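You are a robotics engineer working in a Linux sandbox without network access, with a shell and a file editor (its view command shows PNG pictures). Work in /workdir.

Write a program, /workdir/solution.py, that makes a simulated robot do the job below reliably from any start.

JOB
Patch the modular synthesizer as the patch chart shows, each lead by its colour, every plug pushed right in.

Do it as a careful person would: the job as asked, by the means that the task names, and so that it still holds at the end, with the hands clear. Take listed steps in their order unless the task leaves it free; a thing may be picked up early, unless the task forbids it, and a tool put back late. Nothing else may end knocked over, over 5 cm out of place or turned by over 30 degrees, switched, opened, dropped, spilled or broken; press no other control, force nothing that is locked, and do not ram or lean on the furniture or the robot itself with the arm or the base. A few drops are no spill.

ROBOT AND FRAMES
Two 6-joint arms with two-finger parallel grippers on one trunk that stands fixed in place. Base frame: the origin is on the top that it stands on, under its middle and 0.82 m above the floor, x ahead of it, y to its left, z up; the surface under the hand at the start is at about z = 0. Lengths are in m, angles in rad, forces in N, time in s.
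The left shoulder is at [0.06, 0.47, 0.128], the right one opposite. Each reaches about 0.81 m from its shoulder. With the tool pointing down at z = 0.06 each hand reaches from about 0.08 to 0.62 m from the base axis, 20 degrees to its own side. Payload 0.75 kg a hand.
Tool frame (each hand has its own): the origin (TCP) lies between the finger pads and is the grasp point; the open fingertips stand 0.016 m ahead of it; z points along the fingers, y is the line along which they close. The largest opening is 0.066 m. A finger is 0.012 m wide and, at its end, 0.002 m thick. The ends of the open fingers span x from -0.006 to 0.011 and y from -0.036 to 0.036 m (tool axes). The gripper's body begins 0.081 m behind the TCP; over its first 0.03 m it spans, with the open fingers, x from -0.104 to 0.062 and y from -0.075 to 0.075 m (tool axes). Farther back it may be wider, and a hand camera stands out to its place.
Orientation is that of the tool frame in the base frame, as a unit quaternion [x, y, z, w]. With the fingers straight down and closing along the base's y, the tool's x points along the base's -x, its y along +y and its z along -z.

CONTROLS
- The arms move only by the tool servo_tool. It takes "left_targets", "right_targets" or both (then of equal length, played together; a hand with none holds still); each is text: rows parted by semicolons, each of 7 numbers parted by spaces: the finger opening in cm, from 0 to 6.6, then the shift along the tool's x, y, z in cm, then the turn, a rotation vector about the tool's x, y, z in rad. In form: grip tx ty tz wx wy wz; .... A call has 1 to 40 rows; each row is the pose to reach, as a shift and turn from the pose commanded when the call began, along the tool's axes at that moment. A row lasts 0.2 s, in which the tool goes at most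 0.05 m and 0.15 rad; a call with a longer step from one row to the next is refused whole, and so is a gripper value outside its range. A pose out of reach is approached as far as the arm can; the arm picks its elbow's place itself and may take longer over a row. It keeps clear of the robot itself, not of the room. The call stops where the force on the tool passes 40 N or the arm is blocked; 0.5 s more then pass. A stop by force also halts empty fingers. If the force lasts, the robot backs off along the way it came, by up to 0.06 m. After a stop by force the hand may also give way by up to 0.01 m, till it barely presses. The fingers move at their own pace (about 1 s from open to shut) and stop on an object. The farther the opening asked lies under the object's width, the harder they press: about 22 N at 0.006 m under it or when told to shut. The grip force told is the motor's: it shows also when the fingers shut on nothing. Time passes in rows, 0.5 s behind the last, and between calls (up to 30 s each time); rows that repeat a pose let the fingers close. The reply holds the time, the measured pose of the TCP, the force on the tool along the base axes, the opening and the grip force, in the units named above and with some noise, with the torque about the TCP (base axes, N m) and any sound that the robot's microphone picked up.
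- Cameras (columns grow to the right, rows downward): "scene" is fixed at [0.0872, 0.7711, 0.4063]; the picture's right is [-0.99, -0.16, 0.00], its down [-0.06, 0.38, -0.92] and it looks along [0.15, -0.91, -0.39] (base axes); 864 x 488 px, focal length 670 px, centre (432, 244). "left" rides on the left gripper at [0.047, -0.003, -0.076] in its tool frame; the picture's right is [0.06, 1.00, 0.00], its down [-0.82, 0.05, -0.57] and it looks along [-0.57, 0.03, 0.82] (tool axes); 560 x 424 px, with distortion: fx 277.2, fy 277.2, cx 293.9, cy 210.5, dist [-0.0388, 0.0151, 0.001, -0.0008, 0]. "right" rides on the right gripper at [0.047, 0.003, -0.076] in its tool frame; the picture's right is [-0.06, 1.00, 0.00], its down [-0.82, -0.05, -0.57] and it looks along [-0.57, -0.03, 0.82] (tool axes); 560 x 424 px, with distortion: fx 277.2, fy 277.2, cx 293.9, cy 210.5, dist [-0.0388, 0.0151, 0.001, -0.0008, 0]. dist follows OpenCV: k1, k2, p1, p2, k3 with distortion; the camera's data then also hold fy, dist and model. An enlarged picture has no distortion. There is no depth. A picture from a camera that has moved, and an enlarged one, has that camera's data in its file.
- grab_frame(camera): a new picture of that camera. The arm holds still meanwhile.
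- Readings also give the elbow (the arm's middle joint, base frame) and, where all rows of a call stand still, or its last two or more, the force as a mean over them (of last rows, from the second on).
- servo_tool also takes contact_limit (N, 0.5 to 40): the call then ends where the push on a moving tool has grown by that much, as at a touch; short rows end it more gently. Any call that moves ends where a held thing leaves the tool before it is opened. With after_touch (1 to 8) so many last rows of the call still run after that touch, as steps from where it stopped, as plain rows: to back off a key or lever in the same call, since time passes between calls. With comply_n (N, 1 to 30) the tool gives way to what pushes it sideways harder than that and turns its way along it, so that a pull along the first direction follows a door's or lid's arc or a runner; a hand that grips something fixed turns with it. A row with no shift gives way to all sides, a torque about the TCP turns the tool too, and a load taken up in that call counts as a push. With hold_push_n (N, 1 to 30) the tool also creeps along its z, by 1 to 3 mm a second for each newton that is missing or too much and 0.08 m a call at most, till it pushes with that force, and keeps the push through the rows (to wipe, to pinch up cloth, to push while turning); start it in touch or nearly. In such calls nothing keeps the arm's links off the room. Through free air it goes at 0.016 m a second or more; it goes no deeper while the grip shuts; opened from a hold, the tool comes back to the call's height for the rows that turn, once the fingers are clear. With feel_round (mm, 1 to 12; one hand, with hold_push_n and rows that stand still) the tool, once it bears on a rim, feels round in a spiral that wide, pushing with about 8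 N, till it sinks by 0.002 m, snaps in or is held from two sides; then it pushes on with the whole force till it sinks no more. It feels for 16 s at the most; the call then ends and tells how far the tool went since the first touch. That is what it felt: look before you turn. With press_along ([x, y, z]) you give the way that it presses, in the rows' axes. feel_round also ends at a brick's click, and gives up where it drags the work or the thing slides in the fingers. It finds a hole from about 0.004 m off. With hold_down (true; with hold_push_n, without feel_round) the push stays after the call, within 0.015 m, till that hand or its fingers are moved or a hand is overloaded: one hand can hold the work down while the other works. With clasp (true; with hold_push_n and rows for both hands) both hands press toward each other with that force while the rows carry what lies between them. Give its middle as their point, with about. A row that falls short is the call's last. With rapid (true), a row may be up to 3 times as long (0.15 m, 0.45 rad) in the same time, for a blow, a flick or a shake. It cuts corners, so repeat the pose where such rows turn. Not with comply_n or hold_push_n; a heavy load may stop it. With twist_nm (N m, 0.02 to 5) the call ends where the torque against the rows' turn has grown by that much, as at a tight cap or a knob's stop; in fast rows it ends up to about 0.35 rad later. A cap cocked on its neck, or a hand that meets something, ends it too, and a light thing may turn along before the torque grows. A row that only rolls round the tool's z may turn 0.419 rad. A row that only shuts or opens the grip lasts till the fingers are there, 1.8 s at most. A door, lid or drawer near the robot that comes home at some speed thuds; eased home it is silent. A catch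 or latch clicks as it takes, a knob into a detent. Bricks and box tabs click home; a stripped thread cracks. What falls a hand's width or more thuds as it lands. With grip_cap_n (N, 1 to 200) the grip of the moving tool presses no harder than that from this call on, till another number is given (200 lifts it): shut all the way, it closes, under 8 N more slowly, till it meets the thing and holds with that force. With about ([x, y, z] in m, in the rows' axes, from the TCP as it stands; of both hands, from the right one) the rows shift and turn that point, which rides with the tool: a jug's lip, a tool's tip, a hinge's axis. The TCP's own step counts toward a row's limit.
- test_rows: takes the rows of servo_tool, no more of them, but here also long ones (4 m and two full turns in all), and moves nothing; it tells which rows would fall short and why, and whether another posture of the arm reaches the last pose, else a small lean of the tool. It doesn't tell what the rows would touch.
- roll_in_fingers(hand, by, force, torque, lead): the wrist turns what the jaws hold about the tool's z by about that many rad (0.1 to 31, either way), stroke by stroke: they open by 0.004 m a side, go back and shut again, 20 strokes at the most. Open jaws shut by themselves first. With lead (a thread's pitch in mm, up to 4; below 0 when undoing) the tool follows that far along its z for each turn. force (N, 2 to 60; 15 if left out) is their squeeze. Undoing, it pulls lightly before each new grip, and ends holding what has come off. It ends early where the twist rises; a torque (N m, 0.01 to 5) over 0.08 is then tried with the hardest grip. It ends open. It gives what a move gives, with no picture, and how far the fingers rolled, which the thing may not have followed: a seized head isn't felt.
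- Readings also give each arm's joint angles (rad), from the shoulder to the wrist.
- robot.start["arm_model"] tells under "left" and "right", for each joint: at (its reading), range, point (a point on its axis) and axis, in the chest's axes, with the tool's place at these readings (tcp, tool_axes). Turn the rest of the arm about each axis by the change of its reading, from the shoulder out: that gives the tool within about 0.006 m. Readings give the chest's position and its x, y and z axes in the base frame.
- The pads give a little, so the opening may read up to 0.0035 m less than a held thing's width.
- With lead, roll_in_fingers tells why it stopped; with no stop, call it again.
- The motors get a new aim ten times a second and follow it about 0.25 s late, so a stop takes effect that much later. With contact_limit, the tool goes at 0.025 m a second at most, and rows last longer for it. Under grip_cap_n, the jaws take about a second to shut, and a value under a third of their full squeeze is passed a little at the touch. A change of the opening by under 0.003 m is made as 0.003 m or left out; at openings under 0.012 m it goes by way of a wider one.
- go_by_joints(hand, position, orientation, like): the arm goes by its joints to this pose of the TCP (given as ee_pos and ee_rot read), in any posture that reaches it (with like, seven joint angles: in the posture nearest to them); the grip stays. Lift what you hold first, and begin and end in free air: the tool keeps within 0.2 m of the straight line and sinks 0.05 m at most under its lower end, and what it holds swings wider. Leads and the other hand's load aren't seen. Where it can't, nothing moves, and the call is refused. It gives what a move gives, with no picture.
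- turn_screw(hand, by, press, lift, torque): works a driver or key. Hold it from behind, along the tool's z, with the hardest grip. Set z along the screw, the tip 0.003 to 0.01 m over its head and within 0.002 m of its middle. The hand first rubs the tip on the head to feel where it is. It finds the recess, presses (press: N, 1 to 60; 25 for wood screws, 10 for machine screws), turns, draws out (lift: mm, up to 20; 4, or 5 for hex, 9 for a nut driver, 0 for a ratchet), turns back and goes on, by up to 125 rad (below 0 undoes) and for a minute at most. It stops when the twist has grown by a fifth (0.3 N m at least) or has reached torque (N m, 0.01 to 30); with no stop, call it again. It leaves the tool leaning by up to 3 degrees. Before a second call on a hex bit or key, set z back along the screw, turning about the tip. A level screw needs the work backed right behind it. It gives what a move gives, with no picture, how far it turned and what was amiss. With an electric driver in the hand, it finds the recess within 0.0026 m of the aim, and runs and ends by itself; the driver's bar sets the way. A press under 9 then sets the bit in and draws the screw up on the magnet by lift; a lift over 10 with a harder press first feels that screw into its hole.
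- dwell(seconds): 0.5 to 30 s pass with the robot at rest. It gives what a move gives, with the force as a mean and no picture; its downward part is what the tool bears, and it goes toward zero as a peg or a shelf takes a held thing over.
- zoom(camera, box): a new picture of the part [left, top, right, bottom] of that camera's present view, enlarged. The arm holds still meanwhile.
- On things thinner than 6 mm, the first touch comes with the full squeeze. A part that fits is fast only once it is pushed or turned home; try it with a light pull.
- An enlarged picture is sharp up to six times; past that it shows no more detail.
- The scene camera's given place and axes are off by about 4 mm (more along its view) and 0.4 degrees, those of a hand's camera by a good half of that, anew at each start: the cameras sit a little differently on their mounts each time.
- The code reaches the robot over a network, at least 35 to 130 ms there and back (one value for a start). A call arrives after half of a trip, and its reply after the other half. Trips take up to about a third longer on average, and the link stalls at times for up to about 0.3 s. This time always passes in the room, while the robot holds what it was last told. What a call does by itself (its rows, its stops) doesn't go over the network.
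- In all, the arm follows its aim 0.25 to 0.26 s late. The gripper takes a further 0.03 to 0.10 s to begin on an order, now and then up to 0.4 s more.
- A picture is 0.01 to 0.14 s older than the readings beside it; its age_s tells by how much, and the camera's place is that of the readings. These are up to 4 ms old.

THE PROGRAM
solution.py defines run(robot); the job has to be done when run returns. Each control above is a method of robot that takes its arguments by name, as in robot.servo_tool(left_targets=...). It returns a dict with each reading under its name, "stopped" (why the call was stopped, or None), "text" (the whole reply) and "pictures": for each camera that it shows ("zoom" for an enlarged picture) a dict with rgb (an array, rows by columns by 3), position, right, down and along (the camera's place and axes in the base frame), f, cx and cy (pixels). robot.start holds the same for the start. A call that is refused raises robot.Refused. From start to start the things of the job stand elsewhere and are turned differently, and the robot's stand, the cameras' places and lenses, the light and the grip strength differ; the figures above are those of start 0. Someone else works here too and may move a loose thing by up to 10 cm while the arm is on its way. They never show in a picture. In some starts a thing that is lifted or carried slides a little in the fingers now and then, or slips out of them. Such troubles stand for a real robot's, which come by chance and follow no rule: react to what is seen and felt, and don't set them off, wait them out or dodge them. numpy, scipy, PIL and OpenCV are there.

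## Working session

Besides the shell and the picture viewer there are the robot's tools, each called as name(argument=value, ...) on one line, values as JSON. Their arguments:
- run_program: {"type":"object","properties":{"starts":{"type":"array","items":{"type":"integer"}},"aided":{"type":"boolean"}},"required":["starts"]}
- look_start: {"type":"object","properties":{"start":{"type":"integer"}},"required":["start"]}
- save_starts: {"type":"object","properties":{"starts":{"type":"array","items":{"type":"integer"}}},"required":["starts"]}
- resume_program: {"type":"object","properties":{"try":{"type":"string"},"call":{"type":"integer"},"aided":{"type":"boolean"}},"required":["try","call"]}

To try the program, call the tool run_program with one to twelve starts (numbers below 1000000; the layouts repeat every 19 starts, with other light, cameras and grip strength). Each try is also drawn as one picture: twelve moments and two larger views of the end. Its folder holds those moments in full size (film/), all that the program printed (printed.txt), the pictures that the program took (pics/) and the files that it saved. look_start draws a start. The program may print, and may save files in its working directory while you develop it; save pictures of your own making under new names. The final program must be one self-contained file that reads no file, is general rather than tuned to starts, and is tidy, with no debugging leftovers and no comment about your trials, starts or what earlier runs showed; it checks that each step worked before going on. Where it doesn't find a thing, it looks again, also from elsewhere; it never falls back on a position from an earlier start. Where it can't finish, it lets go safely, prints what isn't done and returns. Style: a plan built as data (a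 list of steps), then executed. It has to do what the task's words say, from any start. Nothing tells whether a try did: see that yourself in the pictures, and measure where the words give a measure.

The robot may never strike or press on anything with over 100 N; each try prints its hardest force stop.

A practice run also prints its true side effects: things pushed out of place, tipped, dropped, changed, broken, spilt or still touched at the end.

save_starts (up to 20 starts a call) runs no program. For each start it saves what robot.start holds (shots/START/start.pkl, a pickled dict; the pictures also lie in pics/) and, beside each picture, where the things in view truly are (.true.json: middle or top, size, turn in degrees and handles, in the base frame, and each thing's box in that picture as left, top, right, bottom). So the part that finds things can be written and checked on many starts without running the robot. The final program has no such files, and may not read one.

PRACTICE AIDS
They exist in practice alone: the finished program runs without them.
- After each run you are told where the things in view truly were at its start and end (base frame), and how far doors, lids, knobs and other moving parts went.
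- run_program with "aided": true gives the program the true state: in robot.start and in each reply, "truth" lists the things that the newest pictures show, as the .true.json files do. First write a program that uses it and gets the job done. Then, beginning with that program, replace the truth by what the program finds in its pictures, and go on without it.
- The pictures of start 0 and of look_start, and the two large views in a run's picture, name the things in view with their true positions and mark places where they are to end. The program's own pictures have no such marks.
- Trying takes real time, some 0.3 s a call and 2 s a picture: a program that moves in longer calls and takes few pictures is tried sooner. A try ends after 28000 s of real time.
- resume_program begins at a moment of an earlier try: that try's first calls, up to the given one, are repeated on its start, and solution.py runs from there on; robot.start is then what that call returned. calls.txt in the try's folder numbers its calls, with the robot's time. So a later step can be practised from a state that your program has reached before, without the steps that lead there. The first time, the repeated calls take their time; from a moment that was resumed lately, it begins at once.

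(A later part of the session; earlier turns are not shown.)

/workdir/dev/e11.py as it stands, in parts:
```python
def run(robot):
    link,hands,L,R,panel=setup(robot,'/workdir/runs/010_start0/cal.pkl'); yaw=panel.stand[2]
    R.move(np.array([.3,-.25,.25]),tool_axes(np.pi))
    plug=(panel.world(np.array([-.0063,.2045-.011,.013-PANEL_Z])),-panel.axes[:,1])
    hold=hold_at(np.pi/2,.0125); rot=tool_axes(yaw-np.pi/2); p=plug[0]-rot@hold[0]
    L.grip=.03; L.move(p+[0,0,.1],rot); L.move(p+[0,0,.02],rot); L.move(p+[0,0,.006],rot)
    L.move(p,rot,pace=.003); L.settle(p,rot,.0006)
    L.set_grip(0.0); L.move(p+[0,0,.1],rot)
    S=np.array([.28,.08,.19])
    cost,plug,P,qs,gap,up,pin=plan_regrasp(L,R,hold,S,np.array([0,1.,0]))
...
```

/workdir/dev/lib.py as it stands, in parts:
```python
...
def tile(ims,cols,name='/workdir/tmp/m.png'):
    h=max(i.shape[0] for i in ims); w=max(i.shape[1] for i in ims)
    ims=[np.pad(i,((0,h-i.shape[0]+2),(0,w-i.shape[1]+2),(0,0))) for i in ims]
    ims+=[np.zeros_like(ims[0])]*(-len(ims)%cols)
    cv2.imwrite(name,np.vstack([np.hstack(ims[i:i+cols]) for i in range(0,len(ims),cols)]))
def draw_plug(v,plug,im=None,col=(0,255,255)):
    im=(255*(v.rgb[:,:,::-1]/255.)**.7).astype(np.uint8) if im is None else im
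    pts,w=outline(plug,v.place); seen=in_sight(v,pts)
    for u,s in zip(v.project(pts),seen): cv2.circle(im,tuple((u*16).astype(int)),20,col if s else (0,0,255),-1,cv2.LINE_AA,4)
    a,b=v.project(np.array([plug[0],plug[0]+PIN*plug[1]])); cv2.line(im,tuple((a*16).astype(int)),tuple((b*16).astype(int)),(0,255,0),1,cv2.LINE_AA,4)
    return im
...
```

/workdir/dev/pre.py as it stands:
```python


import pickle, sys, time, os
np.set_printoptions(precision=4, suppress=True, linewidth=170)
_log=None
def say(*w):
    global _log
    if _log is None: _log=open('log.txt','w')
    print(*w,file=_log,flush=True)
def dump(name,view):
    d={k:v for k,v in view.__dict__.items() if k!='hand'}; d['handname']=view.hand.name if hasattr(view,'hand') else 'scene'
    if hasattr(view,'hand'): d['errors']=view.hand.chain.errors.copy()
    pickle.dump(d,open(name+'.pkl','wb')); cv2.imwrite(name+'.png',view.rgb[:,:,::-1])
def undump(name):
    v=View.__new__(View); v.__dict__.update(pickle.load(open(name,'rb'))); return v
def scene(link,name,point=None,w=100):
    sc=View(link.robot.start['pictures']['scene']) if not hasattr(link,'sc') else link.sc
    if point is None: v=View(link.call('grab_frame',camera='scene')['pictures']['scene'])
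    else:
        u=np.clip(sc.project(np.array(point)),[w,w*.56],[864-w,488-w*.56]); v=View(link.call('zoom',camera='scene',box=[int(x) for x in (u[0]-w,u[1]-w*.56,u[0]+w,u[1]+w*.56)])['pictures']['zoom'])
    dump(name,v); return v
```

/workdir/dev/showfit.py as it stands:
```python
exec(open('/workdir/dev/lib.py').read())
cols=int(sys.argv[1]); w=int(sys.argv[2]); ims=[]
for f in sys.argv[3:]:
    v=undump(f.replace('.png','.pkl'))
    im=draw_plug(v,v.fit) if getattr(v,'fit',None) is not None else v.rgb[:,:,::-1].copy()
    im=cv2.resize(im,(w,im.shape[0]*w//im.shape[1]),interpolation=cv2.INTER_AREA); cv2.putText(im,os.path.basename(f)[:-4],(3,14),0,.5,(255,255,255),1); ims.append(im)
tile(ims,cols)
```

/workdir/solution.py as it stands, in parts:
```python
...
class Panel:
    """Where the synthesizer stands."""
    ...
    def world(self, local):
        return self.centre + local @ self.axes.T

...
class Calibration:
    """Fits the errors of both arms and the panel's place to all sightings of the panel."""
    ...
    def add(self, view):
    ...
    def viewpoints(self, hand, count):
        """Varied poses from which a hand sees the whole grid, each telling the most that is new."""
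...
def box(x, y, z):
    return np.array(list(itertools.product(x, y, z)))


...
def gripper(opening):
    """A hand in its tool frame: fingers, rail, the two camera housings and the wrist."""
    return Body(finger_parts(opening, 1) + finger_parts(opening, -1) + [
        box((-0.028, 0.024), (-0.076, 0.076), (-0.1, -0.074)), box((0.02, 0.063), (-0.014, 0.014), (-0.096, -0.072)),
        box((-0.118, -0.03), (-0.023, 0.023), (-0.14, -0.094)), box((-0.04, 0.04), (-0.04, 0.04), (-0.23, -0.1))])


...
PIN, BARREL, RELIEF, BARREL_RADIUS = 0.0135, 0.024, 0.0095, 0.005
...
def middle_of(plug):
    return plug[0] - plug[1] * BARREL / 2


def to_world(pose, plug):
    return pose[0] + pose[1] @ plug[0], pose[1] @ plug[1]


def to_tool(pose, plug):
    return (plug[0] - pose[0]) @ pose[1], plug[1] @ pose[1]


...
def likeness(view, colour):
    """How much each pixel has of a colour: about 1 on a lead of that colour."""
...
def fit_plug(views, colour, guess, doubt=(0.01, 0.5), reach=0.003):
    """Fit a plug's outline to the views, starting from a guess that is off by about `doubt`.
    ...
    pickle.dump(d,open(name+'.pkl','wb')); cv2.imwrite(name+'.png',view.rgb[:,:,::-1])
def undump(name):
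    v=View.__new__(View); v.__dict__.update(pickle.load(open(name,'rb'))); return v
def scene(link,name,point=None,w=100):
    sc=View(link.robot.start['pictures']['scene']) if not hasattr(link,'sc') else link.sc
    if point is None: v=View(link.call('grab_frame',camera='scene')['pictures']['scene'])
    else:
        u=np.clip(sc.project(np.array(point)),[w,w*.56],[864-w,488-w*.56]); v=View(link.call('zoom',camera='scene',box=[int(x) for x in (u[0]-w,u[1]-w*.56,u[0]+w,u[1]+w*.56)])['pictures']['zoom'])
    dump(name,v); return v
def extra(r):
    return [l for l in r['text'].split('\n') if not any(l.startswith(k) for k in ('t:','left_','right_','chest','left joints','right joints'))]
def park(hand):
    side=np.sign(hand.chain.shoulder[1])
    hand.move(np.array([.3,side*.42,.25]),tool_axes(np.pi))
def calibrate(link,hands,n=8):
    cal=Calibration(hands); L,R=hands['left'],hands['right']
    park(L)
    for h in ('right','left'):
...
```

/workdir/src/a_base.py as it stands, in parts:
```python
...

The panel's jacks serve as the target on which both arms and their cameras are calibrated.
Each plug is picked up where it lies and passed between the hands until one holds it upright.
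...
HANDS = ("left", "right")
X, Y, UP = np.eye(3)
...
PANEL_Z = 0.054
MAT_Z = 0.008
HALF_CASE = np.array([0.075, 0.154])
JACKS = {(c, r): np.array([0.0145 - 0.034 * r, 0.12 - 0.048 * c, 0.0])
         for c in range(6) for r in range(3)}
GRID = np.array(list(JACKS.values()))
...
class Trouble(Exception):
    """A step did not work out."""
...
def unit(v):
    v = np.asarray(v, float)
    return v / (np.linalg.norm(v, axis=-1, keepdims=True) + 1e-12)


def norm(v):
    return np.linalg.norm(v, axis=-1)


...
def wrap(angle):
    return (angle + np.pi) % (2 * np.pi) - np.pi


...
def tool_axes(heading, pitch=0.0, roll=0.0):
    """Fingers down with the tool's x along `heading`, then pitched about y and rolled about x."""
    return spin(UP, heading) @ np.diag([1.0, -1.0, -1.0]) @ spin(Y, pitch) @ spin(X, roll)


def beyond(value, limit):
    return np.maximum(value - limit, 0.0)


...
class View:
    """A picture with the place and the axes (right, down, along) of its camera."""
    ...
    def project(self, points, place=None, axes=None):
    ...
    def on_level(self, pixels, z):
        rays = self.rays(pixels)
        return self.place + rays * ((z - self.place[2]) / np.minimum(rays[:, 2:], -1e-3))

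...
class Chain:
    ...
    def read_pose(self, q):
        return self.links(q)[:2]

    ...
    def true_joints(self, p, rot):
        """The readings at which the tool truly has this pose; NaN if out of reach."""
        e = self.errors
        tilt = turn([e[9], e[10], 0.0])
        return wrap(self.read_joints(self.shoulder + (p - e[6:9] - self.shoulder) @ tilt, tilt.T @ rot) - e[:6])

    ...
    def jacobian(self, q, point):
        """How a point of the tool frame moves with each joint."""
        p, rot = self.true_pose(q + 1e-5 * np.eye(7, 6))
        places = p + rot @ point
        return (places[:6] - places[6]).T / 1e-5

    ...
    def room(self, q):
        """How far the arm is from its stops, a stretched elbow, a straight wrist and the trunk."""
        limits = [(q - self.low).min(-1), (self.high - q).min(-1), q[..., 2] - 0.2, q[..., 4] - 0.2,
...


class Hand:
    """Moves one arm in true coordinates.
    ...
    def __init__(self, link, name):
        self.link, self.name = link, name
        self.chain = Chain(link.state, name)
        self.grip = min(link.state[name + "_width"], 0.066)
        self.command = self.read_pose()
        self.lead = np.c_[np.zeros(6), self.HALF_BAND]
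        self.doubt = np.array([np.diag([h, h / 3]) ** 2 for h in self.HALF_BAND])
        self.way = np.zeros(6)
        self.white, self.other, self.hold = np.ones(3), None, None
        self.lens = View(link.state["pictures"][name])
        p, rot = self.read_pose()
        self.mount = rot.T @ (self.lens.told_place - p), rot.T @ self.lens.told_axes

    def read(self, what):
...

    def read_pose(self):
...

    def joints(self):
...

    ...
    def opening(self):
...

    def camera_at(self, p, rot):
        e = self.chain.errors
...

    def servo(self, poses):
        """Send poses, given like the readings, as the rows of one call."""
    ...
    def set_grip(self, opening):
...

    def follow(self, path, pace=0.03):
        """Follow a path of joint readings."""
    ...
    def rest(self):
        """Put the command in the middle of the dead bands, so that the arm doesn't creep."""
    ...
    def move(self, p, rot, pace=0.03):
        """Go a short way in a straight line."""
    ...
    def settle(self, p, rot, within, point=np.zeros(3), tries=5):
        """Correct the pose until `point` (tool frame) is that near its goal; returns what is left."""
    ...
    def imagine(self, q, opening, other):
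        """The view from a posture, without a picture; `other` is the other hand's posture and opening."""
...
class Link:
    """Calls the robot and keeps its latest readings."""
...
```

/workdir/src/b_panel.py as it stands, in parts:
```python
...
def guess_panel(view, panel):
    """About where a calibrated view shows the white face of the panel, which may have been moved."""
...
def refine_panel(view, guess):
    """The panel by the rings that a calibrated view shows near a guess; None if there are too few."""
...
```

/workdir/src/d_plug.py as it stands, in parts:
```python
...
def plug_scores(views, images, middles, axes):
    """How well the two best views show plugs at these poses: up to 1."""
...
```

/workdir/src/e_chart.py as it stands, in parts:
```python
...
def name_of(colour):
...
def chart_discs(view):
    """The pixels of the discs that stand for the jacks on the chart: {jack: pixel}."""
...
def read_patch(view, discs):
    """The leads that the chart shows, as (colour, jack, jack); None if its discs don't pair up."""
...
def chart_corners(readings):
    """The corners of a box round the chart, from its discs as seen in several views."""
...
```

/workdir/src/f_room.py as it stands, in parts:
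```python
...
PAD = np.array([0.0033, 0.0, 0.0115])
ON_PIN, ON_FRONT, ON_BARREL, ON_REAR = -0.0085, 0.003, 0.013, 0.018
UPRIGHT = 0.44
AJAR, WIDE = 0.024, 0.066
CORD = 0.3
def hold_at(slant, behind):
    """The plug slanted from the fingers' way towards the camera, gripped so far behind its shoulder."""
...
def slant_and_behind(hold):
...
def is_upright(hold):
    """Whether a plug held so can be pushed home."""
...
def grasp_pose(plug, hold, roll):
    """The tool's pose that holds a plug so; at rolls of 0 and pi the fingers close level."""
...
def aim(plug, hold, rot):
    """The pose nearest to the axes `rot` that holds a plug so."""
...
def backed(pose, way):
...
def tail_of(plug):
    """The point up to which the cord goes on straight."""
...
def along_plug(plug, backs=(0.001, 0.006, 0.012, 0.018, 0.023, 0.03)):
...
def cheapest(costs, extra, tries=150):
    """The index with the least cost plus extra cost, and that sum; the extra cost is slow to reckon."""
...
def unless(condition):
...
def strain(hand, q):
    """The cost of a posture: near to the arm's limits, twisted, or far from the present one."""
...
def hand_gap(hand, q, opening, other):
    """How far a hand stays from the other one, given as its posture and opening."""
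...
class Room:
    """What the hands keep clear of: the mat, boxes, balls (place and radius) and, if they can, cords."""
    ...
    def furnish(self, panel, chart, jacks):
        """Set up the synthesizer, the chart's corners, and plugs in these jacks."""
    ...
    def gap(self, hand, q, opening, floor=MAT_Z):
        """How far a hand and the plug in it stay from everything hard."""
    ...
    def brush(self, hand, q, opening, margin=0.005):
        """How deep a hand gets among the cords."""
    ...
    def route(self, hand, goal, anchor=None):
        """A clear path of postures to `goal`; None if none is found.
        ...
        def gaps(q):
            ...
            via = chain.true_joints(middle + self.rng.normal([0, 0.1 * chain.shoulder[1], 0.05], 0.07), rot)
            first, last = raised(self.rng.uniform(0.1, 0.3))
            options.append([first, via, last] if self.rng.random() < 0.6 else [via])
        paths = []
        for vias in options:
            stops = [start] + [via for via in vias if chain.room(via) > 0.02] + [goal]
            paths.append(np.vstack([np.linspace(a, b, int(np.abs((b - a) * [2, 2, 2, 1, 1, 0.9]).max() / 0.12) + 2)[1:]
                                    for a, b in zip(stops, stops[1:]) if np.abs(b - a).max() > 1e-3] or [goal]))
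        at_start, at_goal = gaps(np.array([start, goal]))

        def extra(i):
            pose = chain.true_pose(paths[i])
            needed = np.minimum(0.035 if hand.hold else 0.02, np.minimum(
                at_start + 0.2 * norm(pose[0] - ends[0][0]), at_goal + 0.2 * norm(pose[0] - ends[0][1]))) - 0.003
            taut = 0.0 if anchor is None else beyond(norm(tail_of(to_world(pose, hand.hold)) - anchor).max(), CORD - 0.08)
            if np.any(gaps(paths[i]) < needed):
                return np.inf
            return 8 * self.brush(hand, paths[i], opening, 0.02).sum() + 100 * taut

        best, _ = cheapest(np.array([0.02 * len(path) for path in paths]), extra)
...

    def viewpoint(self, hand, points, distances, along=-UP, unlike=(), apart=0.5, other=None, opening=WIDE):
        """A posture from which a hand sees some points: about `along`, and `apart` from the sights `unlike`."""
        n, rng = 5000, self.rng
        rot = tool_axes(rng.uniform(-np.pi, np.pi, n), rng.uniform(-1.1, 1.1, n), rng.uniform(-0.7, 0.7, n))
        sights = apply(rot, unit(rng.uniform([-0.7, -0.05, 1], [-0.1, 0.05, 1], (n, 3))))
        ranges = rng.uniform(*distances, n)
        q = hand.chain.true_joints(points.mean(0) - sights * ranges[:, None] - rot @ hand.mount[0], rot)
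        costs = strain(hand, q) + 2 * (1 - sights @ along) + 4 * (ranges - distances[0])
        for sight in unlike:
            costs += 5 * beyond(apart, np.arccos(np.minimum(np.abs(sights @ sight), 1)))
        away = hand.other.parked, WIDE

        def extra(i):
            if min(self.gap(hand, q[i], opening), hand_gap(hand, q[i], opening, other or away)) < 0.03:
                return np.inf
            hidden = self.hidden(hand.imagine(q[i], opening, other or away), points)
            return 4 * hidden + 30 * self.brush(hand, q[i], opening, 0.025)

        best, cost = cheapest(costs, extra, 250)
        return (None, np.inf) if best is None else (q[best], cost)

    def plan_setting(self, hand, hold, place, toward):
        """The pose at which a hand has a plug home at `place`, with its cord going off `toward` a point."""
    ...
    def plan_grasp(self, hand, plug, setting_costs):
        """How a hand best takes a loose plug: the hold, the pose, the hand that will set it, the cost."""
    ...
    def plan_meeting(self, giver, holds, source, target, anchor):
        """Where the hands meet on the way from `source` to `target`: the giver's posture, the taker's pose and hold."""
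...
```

```bash
cd /workdir; cat > src/g_job.py <<'E'


# ---------------------------------------------------------------- the job

STIFFNESS = np.array([200.0, 215.0, 230.0, 70.0, 60.0, 10.0])
HOME_WITHIN = 0.0011
TRIES = 8


class Lead:
    """A patch lead: its colour, its two jacks, and where a loose plug of it was last."""

    def __init__(self, colour, *jacks):
        self.colour, self.name, self.jacks, self.place = colour, name_of(colour), list(jacks), None


def passes_over(lead, jack):
    a, b = (JACKS[key] for key in lead.jacks)
    return norm(np.linspace(a, b, 20) - JACKS[jack]).min() < 0.02


def arch(a, b):
    """Points of a cord that stands between two plugs."""
    span, angles = norm(a - b), np.linspace(0, np.pi, 30)[:, None]
    return (a + b) / 2 + np.cos(angles) * (a - b) / 2 + UP * (BARREL + RELIEF + np.sin(angles) * (CORD - 0.57 * span) / 2)


def patch_of(centre, half):
    """A few points that span a level patch."""
    return centre + box(half[0] * np.linspace(-1, 1, 5), half[1] * np.linspace(-1, 1, 5), (0,))


class Job:
    def __init__(self, robot):
        self.link, self.room = Link(robot), Room()
        self.hands = left, right = [Hand(self.link, name) for name in HANDS]
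        left.other, right.other = right, left
        for hand in self.hands:
            hand.parked = hand.chain.true_joints(np.array([0.3, 0.9 * hand.chain.shoulder[1], 0.25]), tool_axes(np.pi))
        self.panel, self.chart, self.leads = None, None, []
        self.plugged, self.home = {}, set()

    # ---- moving and looking

    def go(self, hand, q, anchor=None):
        """Take a hand to a posture by a clear way; an empty other hand makes room if need be."""
        other = hand.other
        near = other.hold is None and hand_gap(hand, q, hand.opening(), (other.joints(), other.opening())) < 0.02
        path = None if near else self.room.route(hand, q, anchor)
        if path is None and other.hold is None and np.abs(other.joints() - other.parked).max() > 0.1:
            self.park(other)
            path = self.room.route(hand, q, anchor)
        if path is None:
            raise Trouble(f"the {hand.name} hand finds no clear way")
        hand.follow(path)
        hand.rest()

    def park(self, hand):
        path = self.room.route(hand, hand.parked)
        if path is None:
            raise Trouble(f"the {hand.name} hand finds no way out")
        hand.follow(path)

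    def go_to_see(self, hands, points, distances, **wishes):
        """Take the best placed of some empty hands to where it sees these points."""
        options = [(*self.room.viewpoint(hand, points, distances, **wishes), hand) for hand in hands]
        q, _, hand = min(options, key=lambda option: option[1])
        if q is None:
            raise Trouble(f"no hand can look at {np.round(points.mean(0), 2)}")
        hand.grip = WIDE
        self.go(hand, q)
        return hand

    def views_of(self, hands, points, distances, width=None, **wishes):
        """Pictures of some points, one after the other, each from a new side."""
        sights, middle = [], points.mean(0)
        while True:
            hand = self.go_to_see(hands, points, distances, unlike=sights, **wishes)
            view = hand.look(middle, width) if width else hand.look()
            sights.append(unit(middle - view.place))
            yield view

    def refurnish(self):
        self.room.furnish(self.panel, self.chart, self.plugged)
        arches = [arch(*map(self.panel.jack, lead.jacks)) for lead in self.leads if set(lead.jacks) <= set(self.plugged)]
        self.room.cords = np.vstack(arches + [np.zeros((0, 3))])

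    def anchor(self, lead):
        """Where a lead's cord is fast, once one of its plugs is in."""
        for jack in lead.jacks:
            if jack in self.home:
                return tail_of((self.panel.jack(jack), -UP))
        return None

    # ---- getting to know the place

    def calibrate(self):
        """Find the panel, and fit both arms' errors to views of it."""
        calibration = Calibration(dict(zip(HANDS, self.hands)))
        for hand in self.hands:
            hand.grip = WIDE
        self.park(self.hands[0])
        for x, y, z in ((0.24, -0.1, 0.26), (0.28, 0.0, 0.3), (0.28, -0.2, 0.3), (0.22, 0.1, 0.3), (0.33, -0.1, 0.3)):
            hand = self.hands[y < 0.05]
            self.go(hand, hand.chain.true_joints(np.array([x, y, z]), tool_axes(np.pi, 0.25)))
            if calibration.add(hand.look()):
                break
        else:
            raise Trouble("the synthesizer is not to be seen")
        self.room.furnish(calibration.panel, None, [])
        for hand in self.hands[::-1]:
            self.park(hand.other)
            good = 0
            for q in calibration.viewpoints(hand, 8):
                self.go(hand, q)
                good += calibration.add(hand.look())
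            if good < 5:
                raise Trouble(f"the {hand.name} camera can't make out the panel")
        self.panel = calibration.panel
        self.refurnish()

    def read_chart(self):
        """Read the leads off the chart until two views agree."""
        readings, patches = [], []
        for shift in (0.0, 0.1, -0.1):
            middle = self.panel.centre + [0.29, shift, 0.07]
            points = middle + box((-0.13, 0.0, 0.13), (-0.05, 0.05), (0,)) @ np.array([Y, unit([0.6, 0, 0.8]), X])
            views = self.views_of(self.hands, points, (0.33, 0.42), along=unit([0.75, 0, -0.65]), apart=0.3)
            for view in itertools.islice(views, 3):
                discs = chart_discs(view)
                patch = read_patch(view, discs) if discs else None
                if patch:
                    readings.append((view, discs))
                    patches.append([jacks for _, *jacks in patch])
                    if patches.count(patches[-1]) >= 2:
                        self.chart, self.leads = chart_corners(readings), [Lead(*lead) for lead in patch]
                        return self.refurnish()
        raise Trouble("the chart can't be read")

    def zones(self):
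        """The middles of the patches in which leads may lie."""
        around = [(0, 0.23), (0, -0.23), (0, 0), (-0.15, 0.1), (-0.15, -0.1), (0.13, 0.1), (0.13, -0.1), (0, 0.38), (0, -0.38)]
        return self.panel.world(np.c_[around, np.full(len(around), 0.02 - PANEL_Z)])

    def survey(self):
        """See on which side each lead lies."""
        for middle in self.zones()[:2]:
            views = list(itertools.islice(self.views_of(self.hands, patch_of(middle, (0.14, 0.04)), (0.27, 0.36)), 2))
            for lead in self.leads:
                for plug in search_plugs(views, lead.colour, middle, 0.25)[:1]:
                    lead.place = middle_of(plug)

    def find_panel(self):
        """Find the synthesizer again where it has been moved."""
        free = [hand for hand in self.hands if hand.hold is None]
        for view in itertools.islice(self.views_of(free, patch_of(self.panel.centre, HALF_CASE + 0.03), (0.33, 0.42)), 4):
            panel = refine_panel(view, guess_panel(view, self.panel))
            if panel:
                self.panel = panel
                return self.refurnish()
        raise Trouble("the synthesizer is not to be seen")

    def check_panel(self, hand):
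        """Make sure that the synthesizer is still in its place."""
        before, panel = self.panel, refine_panel(hand.look(), self.panel)
        if panel is None:
            self.find_panel()
            return False
        if norm(panel.world(GRID) - before.world(GRID)).max() > 0.0015:
            self.panel = panel
            self.refurnish()
        return True

    # ---- taking a plug

    def locate(self, lead):
        """The loose plugs of a lead."""
        anchor = self.anchor(lead)
        places = [] if lead.place is None else [lead.place]
        if anchor is not None:
            way = (anchor - places[0]) * [1, 1, 0] if places else 0 * UP
            places = [place + unit(way) * beyond(norm(way), 0.17) for place in places] + [anchor * [1, 1, 0.4]]
        zones = self.zones()
        places += list(zones[np.argsort(norm(zones - places[0]))] if places else zones)
        for place in places:
            views = []
            for view in itertools.islice(self.views_of(self.hands, patch_of(place, (0.07, 0.07)), (0.24, 0.34)), 3):
                views.append(view)
                plugs = search_plugs(views, lead.colour, place, 0.25) if len(views) > 1 else []
                plugs = [plug for plug in plugs
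                         if all(norm(middle_of(plug) - middle_of((self.panel.jack(jack), -UP))) > 0.012 for jack in self.plugged)]
                if plugs:
                    return plugs[:2]
        raise Trouble(f"no loose {lead.name} plug is to be seen")

    def setting_costs(self, lead, jack):
        hold, place = hold_at(UPRIGHT, ON_BARREL), self.panel.jack(jack)
        return {hand.name: self.room.plan_setting(hand, hold, place, self.cord_goal(lead))[1] for hand in self.hands}

    def cord_goal(self, lead):
        anchor = self.anchor(lead)
        return lead.place if anchor is None else anchor

    def pick_up(self, lead, jack):
        """Take a loose plug of a lead; returns the hand that holds it and the hand that is to set it."""
        plugs = self.locate(lead)
        lead.place = middle_of(plugs[0])
        costs = self.setting_costs(lead, jack)
        options = [(self.room.plan_grasp(hand, plug, costs), hand, plug) for hand in self.hands for plug in plugs]
        (hold, pose, _, _), hand, plug = min(options, key=lambda option: option[0][-1])
        if hold is None:
            raise Trouble(f"the {lead.name} plug lies where no hand can take it")
        lead.place = middle_of(plug)
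        sight = unit(lead.place - hand.camera_at(*backed(pose, 0.05))[0])
        self.go_to_see([hand], along_plug(plug), (0.15, 0.26), unlike=[sight], apart=0.6)
        views = [hand.look(lead.place, 0.1)]
        hand.grip = AJAR + 0.016
        self.go(hand, hand.chain.true_joints(*backed(pose, 0.05)))
        views.append(hand.look(lead.place, 0.1))
        plug = measure_plug(views, lead.colour, plug)
        if plug is None:
            raise Trouble(f"the {lead.name} plug is no longer where it was seen")
        hold, pose, setter, _ = self.room.plan_grasp(hand, plug, costs)
        if hold is None:
            raise Trouble(f"the {hand.name} hand can't take the {lead.name} plug")
        hand.grip = AJAR
        self.go(hand, hand.chain.true_joints(*backed(pose, 0.04)))
        self.close_on(hand, hold, pose)
        p, rot = hand.pose()
        hand.move(*backed((p + 0.02 * UP, rot), 0.03))
        self.check_held(hand)
        return hand, setter

    def close_on(self, hand, hold, pose):
        """Go in along the fingers and grip a plug."""
        hand.move(*backed(pose, 0.009))
        hand.settle(*backed(pose, 0.009), 0.0015, PAD, 2)
        hand.move(*pose, pace=0.004)
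        hand.settle(*pose, 0.0007, PAD, 3)
        hand.rest()
        hand.set_grip(0.0)
        hand.hold = hold
        self.check_held(hand)

    def check_held(self, hand):
        if not 0.0008 < hand.read("width") < 0.0115:
            raise Trouble(f"the {hand.name} hand has no plug in its fingers")

    def see_held(self, hand, lead):
        """Measure the plug in a hand with both cameras."""
        guess = to_world(hand.pose(), hand.hold)
        views = [eye.look(middle_of(guess), 0.08) for eye in (hand, hand.other)]
        return self.fit_held(hand, lead, views)

    def fit_held(self, hand, lead, views):
        pose = views[0].tcp, views[0].tool_axes
        plug = measure_plug(views, lead.colour, to_world(pose, hand.hold))
        if plug is None:
            raise Trouble(f"the {lead.name} plug can't be made out in the {hand.name} hand")
        hand.hold = to_tool(pose, plug)
        return plug

    def hand_over(self, giver, setter, lead, jack):
        """Pass the plug to the other hand, in the hold that leads soonest to the setter's upright one."""
        taker, anchor = giver.other, self.anchor(lead)
        choices = [[(hold_at(sign * np.pi / 2, behind), 0.0) for sign in (1, -1)] for behind in (ON_PIN, ON_FRONT)]
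        if taker is setter:
            choices.insert(0, [(hold_at(UPRIGHT, ON_BARREL), 0.0), (hold_at(UPRIGHT, ON_REAR), 0.7)])
        meetings = (self.room.plan_meeting(giver, holds, lead.place, self.panel.jack(jack), anchor) for holds in choices)
        meeting = next(filter(None, meetings), None)
        if meeting is None:
            raise Trouble("the hands find no way to meet")
        q, pose, hold = meeting
        self.go(giver, q, anchor)
        self.check_held(giver)
        taker.grip = AJAR
        self.go(taker, taker.chain.true_joints(*backed(pose, 0.06)))
        taker.move(*backed(pose, 0.03))
        taker.rest()
        pose = aim(self.see_held(giver, lead), hold, pose[1])
        if gripper(AJAR).gap(pose, gripper(giver.opening()), giver.pose()) < 0.0:
            taker.move(*backed(taker.pose(), 0.05))
            raise Trouble("the plug has shifted in the fingers")
        self.close_on(taker, hold, pose)
        self.let_go(giver, AJAR, 0.035)
        self.check_held(taker)
        self.see_held(taker, lead)
        giver.move(*backed(giver.pose(), 0.02))
        return taker

    def let_go(self, hand, opening, way):
        hand.set_grip(opening)
        hand.hold = None
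        hand.move(*backed(hand.pose(), way))
        hand.rest()

    # ---- setting a plug

    def jack_views(self, hand, jack):
        """Both cameras' views of a jack, made to agree, and the jack's place as this hand sees it."""
        place = self.panel.jack(jack)
        views, shifts = [eye.look(place + 0.017 * UP, 0.1) for eye in (hand, hand.other)], []
        for view in views:
            rings = self.panel.rings(view, 0.0025)
            rings = {jack: rings[jack]} if jack in rings else rings
            shifts.append(np.median([view.on_level([pixel], PANEL_Z)[0] - self.panel.jack(key)
                                     for key, pixel in rings.items()], 0) if rings else None)
        known = [shift for shift in shifts if shift is not None]
        if len(known) == 2:
            views[1].place = views[1].place + known[0] - known[1]
        return views, place + (known[0] if known else 0.0)

    def set_plug(self, hand, lead, jack):
        """Bring an upright plug over its jack and push it home."""
        watcher = hand.other
        for _ in range(3):
            place = self.panel.jack(jack)
            pose, _ = self.room.plan_setting(hand, hand.hold, place, self.cord_goal(lead))
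            if pose is None:
                raise Trouble(f"the {hand.name} hand can't reach jack {jack}")
            p, rot = pose
            self.go(hand, hand.chain.true_joints(p + 0.07 * UP, rot), self.anchor(lead))
            self.check_held(hand)
            self.watch(hand, pose, place)
            if self.check_panel(watcher) and norm(self.panel.jack(jack) - place) < 0.004:
                break
        else:
            raise Trouble("the synthesizer is not where it was")
        for _ in range(4):
            hand.move(p + 0.021 * UP, rot, pace=0.015)
            hand.settle(p + 0.021 * UP, rot, 0.0015, hand.hold[0], 2)
            hand.rest()
            self.check_held(hand)
            views, place = self.jack_views(hand, jack)
            self.fit_held(hand, lead, views)
            if not is_upright(hand.hold):
                hand.move(p + 0.07 * UP, rot)
                raise Trouble("the plug has shifted in the fingers")
            p, rot = aim((place, -UP), hand.hold, rot)
            if self.enter(hand, p, rot):
                break
        else:
            hand.move(p + 0.07 * UP, rot)
            raise Trouble(f"the pin doesn't find jack {jack}")
        self.push_home(hand, lead, jack, place, rot)

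    def watch(self, hand, pose, place):
        """Place the other hand's camera so that it sees a plug go into its jack."""
        p, rot = pose
        postures = hand.chain.true_joints(np.array([p + 0.02 * UP, p, p + 0.07 * UP, backed(pose, 0.05)[0]]), rot)
        points = np.vstack([along_plug((place + 0.02 * UP, -UP)), along_plug((place, -UP))[:3]])
        level = unit((place - hand.other.chain.shoulder) * [1, 1, 0])
        self.go_to_see([hand.other], points, (0.17, 0.36), along=unit(level - 0.9 * UP), apart=1.0,
                       unlike=[unit(place + 0.03 * UP - hand.camera_at(p + 0.02 * UP, rot)[0])], other=(postures, 0.012))

    def height(self, hand, p, rot):
        """How far the plug in a hand is above where the pose (p, rot) has it."""
        return (to_world(hand.pose(), hand.hold)[0] - to_world((p, rot), hand.hold)[0])[2]

    def enter(self, hand, p, rot):
        """Slip the pin into the jack, wiggling if it sticks at the rim; tells whether it is in."""
        hand.move(p + 0.016 * UP, rot, pace=0.003)
        hand.settle(p + 0.016 * UP, rot, [0.0004, 0.0004, 0.0012], hand.hold[0], 4)
        lead = hand.lead.copy()
        for shift in 0.0012 * np.array([0 * X, X, -X, Y, -Y]):
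            hand.move(p + shift + 0.009 * UP, rot, pace=0.002)
            hand.lead = lead.copy()
            if self.height(hand, p, rot) < 0.0105:
                return True
        return False

    def push(self, hand, p, rot, forces):
        """Push straight down.  The soft joints would push askew, so each is wound up by its share."""
        pad, side = hand.hold[0] - hand.hold[1] * slant_and_behind(hand.hold)[1], np.zeros(3)
        for force in forces:
            q = hand.chain.true_joints(p + beyond(self.height(hand, p, rot), 0.003) * UP, rot)
            wind = hand.chain.jacobian(q, hand.hold[0]).T @ (side - force * UP) / STIFFNESS
            hand.servo([hand.chain.read_pose(q + hand.lead[:, 0] + hand.lead[:, 1] * hand.way + wind)] * 3)
            now, axes = hand.pose()
            side[:2] -= 600 * (now + axes @ pad - p - rot @ pad)[:2]
            if force >= 8 and self.height(hand, p, rot) < 0.0:
                break
        hand.rest()

    def push_home(self, hand, lead, jack, place, rot):
        """Push a plug that is in its jack until it is seen to be home, and let it go."""
        self.plugged[jack] = lead
        for forces in ((0, 2, 4, 6, 8, 10, 12), (4, 8, 11, 14), (6, 10, 14, 17)):
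            self.push(hand, *aim((place, -UP), hand.hold, rot), forces)
            views, _ = self.jack_views(hand, jack)
            plug = self.fit_held(hand, lead, views)
            if plug[0][2] < PANEL_Z + HOME_WITHIN or slant_and_behind(hand.hold)[1] < 0.007:
                break
        self.let_go(hand, 0.019, 0.04)
        self.refurnish()
        views, _ = self.jack_views(hand, jack)
        hand.move(hand.pose()[0] + 0.03 * UP, rot)
        self.judge(lead, jack, measure_plug(views, lead.colour, (plug[0], -UP)))

    def judge(self, lead, jack, plug):
        """Note whether a plug as measured is home in its jack."""
        off = None if plug is None else plug[0] - self.panel.jack(jack)
        if off is None or norm(off[:2]) > 0.003 or off[2] > HOME_WITHIN:
            raise Trouble(f"the {lead.name} plug is not seen to be home in jack {jack}")
        self.home.add(jack)

    def press_again(self, lead, jack):
        """Look at a jack in which a plug was left, and push that home if it stands out."""
        place = self.panel.jack(jack)
        level, views, plug = -np.sign(place[1]) * Y, [], None
        for view in itertools.islice(self.views_of(self.hands, along_plug((place, -UP)), (0.17, 0.3), 0.1,
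                                                   along=unit(level - UP), apart=0.8), 4):
            views.append(view)
            plug = measure_plug(views, lead.colour, (place + 0.002 * UP, -UP)) if len(views) > 1 else None
            if plug is not None:
                break
        if plug is None or norm((plug[0] - place)[:2]) > 0.004:
            self.plugged.pop(jack)
            self.find_panel()
            raise Trouble(f"jack {jack} has no plug in it")
        if plug[0][2] < PANEL_Z + HOME_WITHIN:
            return self.judge(lead, jack, plug)
        hold, plug = hold_at(UPRIGHT, ON_BARREL), (plug[0], -UP)
        self.room.furnish(self.panel, self.chart, set(self.plugged) - {jack})
        options = [(*self.room.plan_setting(hand, hold, place, self.cord_goal(lead)), hand) for hand in self.hands]
        pose, _, hand = min(options, key=lambda option: option[1])
        if pose is None:
            raise Trouble(f"no hand can reach jack {jack}")
        hand.grip = AJAR
        self.go(hand, hand.chain.true_joints(*backed(pose, 0.05)))
        self.watch(hand, pose, place)
        self.close_on(hand, hold, aim(plug, hold, pose[1]))
        views, place = self.jack_views(hand, jack)
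        self.fit_held(hand, lead, views)
        self.push_home(hand, lead, jack, place, pose[1])

    def lay_down(self, hand, lead):
        """Put the plug in a hand down on a free spot near by, and let it go."""
        n, rng, anchor = 4000, self.room.rng, self.anchor(lead)
        rot = tool_axes(rng.uniform(-np.pi, np.pi, n), rng.uniform(-0.9, 0.9, n))
        p = hand.pose()[0] * [1, 1, 0] + rng.uniform([-0.2, -0.25, 0.02], [0.2, 0.25, 0.06], (n, 3))
        plug, q = to_world((p, rot), hand.hold), hand.chain.true_joints(p, rot)
        lowest = np.minimum(plug[0] + PIN * plug[1], plug[0] - (BARREL + RELIEF) * plug[1])[:, 2]
        costs = (strain(hand, q) + unless(lowest > MAT_Z + 0.005) + 40 * middle_of(plug)[:, 2] + 3 * norm(p - lead.place)
                 + (0.0 if anchor is None else 60 * beyond(norm(tail_of(plug) - anchor), CORD - 0.12)))
        i, _ = cheapest(costs, lambda i: unless(self.room.gap(hand, q[i], AJAR, -0.02) > 0.025)
                        + unless(self.room.gap(hand, q[i], AJAR) > 0.002), 600)
        if i is not None:
            self.go(hand, q[i], anchor)
        lead.place = hand.pose()[0]
        self.let_go(hand, AJAR, 0.04)

    def recover(self, lead, jack, give_up):
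        """After trouble: free each hand that has no plug or is in a jack; lay the plug down if asked."""
        for hand in sorted(self.hands, key=lambda hand: hand.hold is not None):
            if hand.grip > 0.0:
                continue
            if jack in self.plugged or hand.hold is None or not 0.0008 < hand.read("width") < 0.0115 or hand.other.hold:
                lead.place = lead.place if hand.other.hold else hand.pose()[0] * [1, 1, 0] + 0.03 * UP
                self.let_go(hand, AJAR if jack not in self.plugged else 0.019, 0.04)
            elif give_up:
                self.lay_down(hand, lead)
        self.refurnish()

    def plug_in(self, lead, jack):
        """Get a plug of a lead home in a jack."""
        setter, failures = None, 0
        for _ in range(TRIES):
            try:
                if jack in self.plugged:
                    return self.press_again(lead, jack)
                hand = next((hand for hand in self.hands if hand.hold), None)
                if hand is None:
                    failures = 0
                    hand, setter = self.pick_up(lead, jack)
                for _ in range(4):
                    if hand is setter and is_upright(hand.hold):
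                        return self.set_plug(hand, lead, jack)
                    hand = self.hand_over(hand, setter, lead, jack)
                raise Trouble("the plug doesn't come upright")
            except Trouble as trouble:
                say(f"{lead.name} lead, jack {jack}: {trouble}")
                failures += 1
                self.recover(lead, jack, failures >= 3)
        self.recover(lead, jack, True)
        raise Trouble(f"the {lead.name} lead is not home in jack {jack}")

    def withdraw(self):
        """Take both hands clear."""
        for hand in self.hands:
            self.park(hand)

    # ---- the plan

    def patch_steps(self):
        """Leads that would lie over other leads' jacks come last; of each, the nearer jack first."""
        steps, left = [], list(self.leads)
        while left:
            lead = min(left, key=lambda lead: (
                sum(passes_over(lead, jack) for other in left if other is not lead for jack in other.jacks),
                0.0 if lead.place is None else -min(norm(self.panel.jack(jack) - lead.place) for jack in lead.jacks)))
            left.remove(lead)
            if lead.place is not None:
                lead.jacks.sort(key=lambda jack: norm(self.panel.jack(jack) - lead.place))
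            steps += [("plug_in", lead, jack) for jack in lead.jacks]
        return steps


def execute(job, plan):
    for action, *arguments in plan:
        getattr(job, action)(*arguments)


def run(robot):
    job = Job(robot)
    execute(job, [("calibrate",), ("read_chart",), ("survey",)])
    execute(job, job.patch_steps() + [("withdraw",)])
E
python3 - <<'E'
s=open('/workdir/src/f_room.py').read()
s=s.replace('''        away = hand.other.parked, WIDE

        def extra(i):
            if min(self.gap(hand, q[i], opening), hand_gap(hand, q[i], opening, other or away)) < 0.03:
                return np.inf
            hidden = self.hidden(hand.imagine(q[i], opening, other or away), points)
            return 4 * hidden + 30 * self.brush(hand, q[i], opening, 0.025)
''','''        busy = hand.other.hold is not None
        postures, width = other or (np.array([hand.other.joints() if busy else hand.other.parked]), hand.other.opening())

        def extra(i):
            if self.gap(hand, q[i], WIDE) < 0.03 or hand_gap(hand.other, postures, width, (q[i], WIDE)).min() < 0.03:
                return np.inf
            hidden = self.hidden(hand.imagine(q[i], WIDE, (postures[0], width)), points)
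            return 4 * hidden + 30 * self.brush(hand, q[i], WIDE, 0.025)
''')
s=s.replace('''apart=0.5, other=None, opening=WIDE):
        """A posture from which a hand sees some points: about `along`, and `apart` from the sights `unlike`."""''','''apart=0.5, other=None):
        """A posture from which a hand sees some points: about `along`, and `apart` from the sights `unlike`.

        `other` gives the postures that the other hand will take meanwhile, and its opening.
        """''')
s=s.replace('''        at_start, at_goal = gaps(np.array([start, goal]))
''','''        at_start, at_goal = gaps(np.array([start, goal]))
        if at_goal < 0:
            return None
''')
open('/workdir/src/f_room.py','w').write(s)
s=open('/workdir/src/a_base.py').read()
s=s.replace("self.white, self.other, self.hold = np.ones(3), None, None","self.white, self.other, self.hold, self.parked = np.ones(3), None, None, None")
open('/workdir/src/a_base.py','w').write(s)
E
cat > dev/wrap.py <<'E'


import pickle, sys, time, os, traceback
np.set_printoptions(precision=3, suppress=True, linewidth=200)
_log=None; _n=[0,0]; _job=[None]; _print=say
def log(*w):
    global _log
    if _log is None: _log=open('log.txt','w')
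    j=_job[0]; print(f"[{_n[0]} {j.link.state['t']:.0f}s cpu{time.process_time():.0f}]" if j else '',*w,file=_log,flush=True)
def say(*w):
    log('SAY',*w); _print(*w)
def dump(name,view,png=False):
    d={k:v for k,v in view.__dict__.items() if k not in('hand','chroma')}; d['handname']=view.hand.name if hasattr(view,'hand') else 'scene'
    d['rgb']=cv2.imencode('.jpg',view.rgb[:,:,::-1],[cv2.IMWRITE_JPEG_QUALITY,97,cv2.IMWRITE_JPEG_SAMPLING_FACTOR,0x111111])[1]
    pickle.dump(d,open(name+'.pkl','wb'))
def mm(x): return np.round(np.asarray(x)*1000,1)
def desc(h): return f"{mm(h[0])}{np.round(np.degrees([np.arctan2(h[1][0],h[1][2]),h[1][1]]))}"
_call=Link.call
def call(self,control,**a):
    r=_call(self,control,**a); _n[0]+=1
    ex=[l for l in r['text'].split('\n') if not l.startswith(('t:','left_','right_','chest','left joints','right joints'))]
    if r.get('stopped') or (control=='servo_tool' and any(k in r['text'] for k in('out of reach','thud','click','sound'))): log('REPLY',r.get('stopped'),ex)
    return r
Link.call=call
_look=Hand.look
def look(self,*a):
    v=_look(self,*a); _n[1]+=1; v.n=_n[1]; dump(f'v{v.n:03d}',v); return v
Hand.look=look
def scene(job,tag):
    if not SCENE: return
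    sc=View(job.scene0); u=np.clip(sc.project(job.panel.centre+[0,0,.05]),[230,130],[864-230,488-130])
    v=job.link.call('zoom',camera='scene',box=[int(x) for x in (u[0]-230,u[1]-130,u[0]+230,u[1]+130)])['pictures']['zoom']
    cv2.imwrite(f's{_n[0]:04d}_{tag}.jpg',v['rgb'][:,:,::-1])
_measure=measure_plug
def measure_plug(views,colour,guess):
    p=_measure(views,colour,guess)
    q=None if p is None else fit_plug(views,colour,p,(.001,.02),.001)[1]
    log('  measure',[v.n for v in views],None if p is None else (mm(p[0]),np.round(p[1],2),'d',mm(p[0]-guess[0]),np.round(q,2)))
    for v in views: v.fit=p if p is not None else guess; v.colour=colour; v.guess=guess; dump(f'v{v.n:03d}',v)
    return p
_search=search_plugs
def search_plugs(views,colour,near,within):
    r=_search(views,colour,near,within); im=[likeness(v,colour) for v in views]
    log('  search',name_of(colour),[v.n for v in views],[(mm(p[0]).round().tolist(),np.round(p[1],1).tolist(),round(float(plug_scores(views,im,middle_of(p)[None],p[1][None])[0]),2)) for p in r]); return r
def traced(name,after=None,shot=False):
    f=getattr(Job,name)
    def g(self,*a,**k):
        if not after: log(name,*[getattr(x,'name',x) for x in a if isinstance(x,(Hand,Lead)) or (isinstance(x,tuple) and isinstance(x[0],int))])
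        r=f(self,*a,**k)
        if after: log('  '+name,after(self,a,r))
        if shot: scene(self,name)
        return r
    setattr(Job,name,g)
for _m in('calibrate','read_chart','survey','find_panel','locate','press_again','lay_down','recover','plug_in'): traced(_m)
for _m in('pick_up','hand_over','set_plug'): traced(_m,shot=True)
traced('close_on',lambda s,a,r:(a[0].name,desc(a[1]),'w',a[0].read('width'),'at',mm(a[0].pose()[0]),'z',np.round(a[0].pose()[1][:,2],2),'err',mm(a[0].pose()[0]-a[2][0])))
traced('fit_held',lambda s,a,r:(a[0].name,desc(a[0].hold)))
traced('enter',lambda s,a,r:(r,mm(s.height(*a)),a[0].read('contact_force'),'x',np.round(a[2][:,0],2)))
traced('push',lambda s,a,r:(mm(s.height(*a[:3])),a[0].read('contact_force')))
traced('jack_views',lambda s,a,r:mm(r[1]-s.panel.jack(a[1])))
traced('check_panel',lambda s,a,r:(r,mm(s.panel.stand)))
def save(job,k):
    link=job.link; robot=link.robot; link.robot=None; st=link.state; link.state={k:v for k,v in st.items() if k!='pictures'}
    pickle.dump(({k:v for k,v in job.__dict__.items() if k not in('hands','link','room','leads','plugged')},
        [{k:v for k,v in h.__dict__.items() if k not in('link','other','chain','lens')}|{'errors':h.chain.errors} for h in job.hands],
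        [l.__dict__ for l in job.leads],{j:l.name for j,l in job.plugged.items()},_n,getattr(job,'order',None)),open(f'state{k:02d}.pkl','wb'))
    link.robot=robot; link.state=st; log('STATE',k,'call',_n[0])
def load(robot,f):
    d,hs,ls,pl,n,_=pickle.load(open(f,'rb')); start=dict(robot.start); start['pictures']=d['start0']['pictures']; start['arm_model']=d['start0']['arm_model']
    class R: pass
    r=R(); r.start=d['start0']; job=Job(r); job.link.robot=robot; job.link.state=robot.start; job.__dict__.update(d)
    for h,x in zip(job.hands,hs): h.chain.errors=x.pop('errors'); h.__dict__.update(x)
    job.leads=[Lead(l['colour'],*l['jacks']) for l in ls]
    for a,l in zip(job.leads,ls): a.__dict__.update(l)
    job.plugged={j:[l for l in job.leads if l.name==n_][0] for j,n_ in pl.items()}; _n[:]=n; job.refurnish(); return job
def run(robot):
    try:
        if RESUME:
            job=_job[0]=load(robot,RESUME); k=int(RESUME[-6:-4])
        else:
            job=_job[0]=Job(robot); job.start0=robot.start; job.scene0=robot.start['pictures']['scene']
            execute(job,[("calibrate",),("read_chart",),("survey",)]); k=0
            job.order=[(a[1].name,a[2]) for a in job.patch_steps()]
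            log('panel',job.panel.stand,'white',[h.white for h in job.hands],'chart',job.chart[[0,2,4,6]].tolist()); log([(l.name,np.round(abs(l.colour),2),l.place) for l in job.leads]); log(job.order); save(job,0)
        for name,jack in job.order[k:k+STEPS]:
            lead=[l for l in job.leads if l.name==name][0]
            job.plug_in(lead,jack); k+=1; save(job,k)
        if k==12: job.withdraw()
    except Exception:
        log(traceback.format_exc()); print(traceback.format_exc()[-600:])
E
cat > dev/build.sh <<'E'
#!/bin/bash
# usage: build.sh STEPS [RESUME] 
cd /workdir; (cat src/*.py dev/wrap.py; echo "STEPS=${1:-12}; RESUME='${2}'; SCENE=${SCENE:-1}") > solution.py; python3 -m pyflakes solution.py 2>/dev/null | head; python3 -c "import ast;ast.parse(open('solution.py').read())"
E
chmod +x dev/build.sh; python3 - <<'E'
s=open('/workdir/dev/lib.py').read()
s+='''
def undump(name):
    v=View.__new__(View); v.__dict__.update(pickle.load(open(name,'rb')))
    if v.rgb.ndim<3: v.rgb=cv2.imdecode(v.rgb,1)[:,:,::-1].copy()
    return v
def V(run,n): return undump(glob.glob(f'/workdir/runs/{run}*/v{n:03d}.pkl')[0])
def offline(run,k):
    src=''.join(open(f).read() for f in sorted(glob.glob('/workdir/src/*.py')))
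    d,hs,ls,pl,n,_=pickle.load(open(glob.glob(f'/workdir/runs/{run}*/state{k:02d}.pkl')[0],'rb'))
    class R: pass
    r=R(); r.start=d['start0']; job=Job(r); job.__dict__.update(d)
    for h,x in zip(job.hands,hs): h.chain.errors=x.pop('errors'); h.__dict__.update(x)
    job.leads=[Lead(l['colour'],*l['jacks']) for l in ls]
    for a,l in zip(job.leads,ls): a.__dict__.update(l)
    job.plugged={j:[l for l in job.leads if l.name==n_][0] for j,n_ in pl.items()}; job.refurnish(); return job
'''
open('/workdir/dev/lib.py','w').write(s)
open('/workdir/dev/sv.py','w').write('''exec(open('/workdir/dev/lib.py').read())
run=sys.argv[1]; cols=int(sys.argv[2]); w=int(sys.argv[3]); ims=[]
for a in sys.argv[4:]:
    if a[0]=='s':
        for f in sorted(glob.glob(f'/workdir/runs/{run}*/{a}*.jpg')):
            im=cv2.imread(f); im=(255*(im/255.)**.75).astype(np.uint8); im=cv2.resize(im,(w,im.shape[0]*w//im.shape[1]),interpolation=cv2.INTER_AREA); cv2.putText(im,os.path.basename(f)[:-4],(3,14),0,.5,(255,255,255),1); ims.append(im)
        continue
    lo,_,hi=a.partition('-')
    for n in range(int(lo),int(hi or lo)+1):
        v=V(run,n); im=draw_plug(v,v.fit) if getattr(v,'fit',None) is not None else (255*(v.rgb[:,:,::-1]/255.)**.75).astype(np.uint8)
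        im=cv2.resize(im,(w,im.shape[0]*w//im.shape[1]),interpolation=cv2.INTER_AREA); cv2.putText(im,f'{n} {v.handname}',(3,14),0,.5,(255,255,255),1); ims.append(im)
tile(ims,cols)
''')
E
cat > tmp/t.py <<'E'
exec(open('/workdir/dev/lib.py').read())
class R: pass
r=R(); r.start=pickle.load(open('shots/0/start.pkl','rb')); job=Job(r); L,Rr=job.hands
e,st=pickle.load(open('runs/010_start0/cal.pkl','rb')); job.panel=Panel(*st); job.refurnish(); room=job.room
def T(f,*a,**k):
    t=time.time(); r=f(*a,**k); print(f.__name__,round(time.time()-t,2)); return r
print(len(T(room.route,L,L.parked)))
print(T(room.viewpoint,L,patch_of(job.zones()[0],(.14,.04)),(.27,.36)))
lead=Lead(.6+0j,(0,0),(1,0)); plug=(job.panel.world(np.array([-.1,.1935,.013-PANEL_Z])),-job.panel.axes[:,1]); lead.place=plug[0]
c=T(job.setting_costs,lead,(0,0)); print(c)
hold,pose,setter,cost=T(room.plan_grasp,L,plug,c); print(slant_and_behind(hold),pose,setter.name,cost)
L.hold=hold
for holds in ([(hold_at(sign*np.pi/2,ON_PIN),0.) for sign in(1,-1)],[(hold_at(UPRIGHT,ON_BARREL),0.)]):
    m=T(room.plan_meeting,L,holds,lead.place,job.panel.jack((0,0)),None); print(m,getattr(room,'cost',0))
E
python3 tmp/t.py
```

```text
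route 0.05
15
viewpoint 0.01
(array([0.7042, 0.2126, 1.4954, 0.4298, 1.8528, 0.8312]), np.float64(0.10446191249800094))
setting_costs 0.02
{'left': np.float64(0.291411773601982), 'right': np.float64(0.27910377298944705)}
plan_grasp 0.01
(np.float64(-1.5707963267948966), np.float64(0.013000000000000001)) (array([0.1652, 0.1598, 0.0245]), array([[-0.0571,  0.9984,  0.    ],
       [ 0.9984,  0.0571, -0.    ],
       [-0.    ,  0.    , -1.    ]])) left 1.5076410844996133
plan_meeting 0.11
None inf
plan_meeting 0.03
None inf
```

```bash
cd /workdir; cat >> tmp/t.py <<'E'
ways=room.meetings(L,[(hold_at(sign*np.pi/2,ON_PIN),0.) for sign in(1,-1)]); print(len(ways),[round(w[2],1) for w in ways])
def ch(costs,extra,tries=150):
    print(len(costs),np.isfinite(costs).sum(),np.sort(costs)[:5]); return None,0
cheapest=ch
room.plan_meeting(L,[(hold_at(sign*np.pi/2,ON_PIN),0.) for sign in(1,-1)],lead.place,job.panel.jack((0,0)),None)
p,rot=grasp_pose(L.hold,hold_at(-np.pi/2,ON_PIN),np.arange(24)*np.pi/12); print(gripper(AJAR).gap((p,rot),gripper(AJAR)))
E
python3 tmp/t.py | tail -5
```

```text
None inf
12 [np.float64(1.6), np.float64(1.4), np.float64(1.2), np.float64(1.5), np.float64(1.6), np.float64(0.3), np.float64(0.6), np.float64(0.6), np.float64(1.1), np.float64(1.1), np.float64(0.6), np.float64(0.5)]
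0 0 []
[ 0.0059  0.0044  0.0037  0.0017  0.0004 -0.0041 -0.0055 -0.01   -0.0129 -0.015  -0.0231 -0.026  -0.0315 -0.026  -0.0231 -0.015  -0.0129 -0.01   -0.0055 -0.0041  0.0004
  0.0017  0.0037  0.0044]
```

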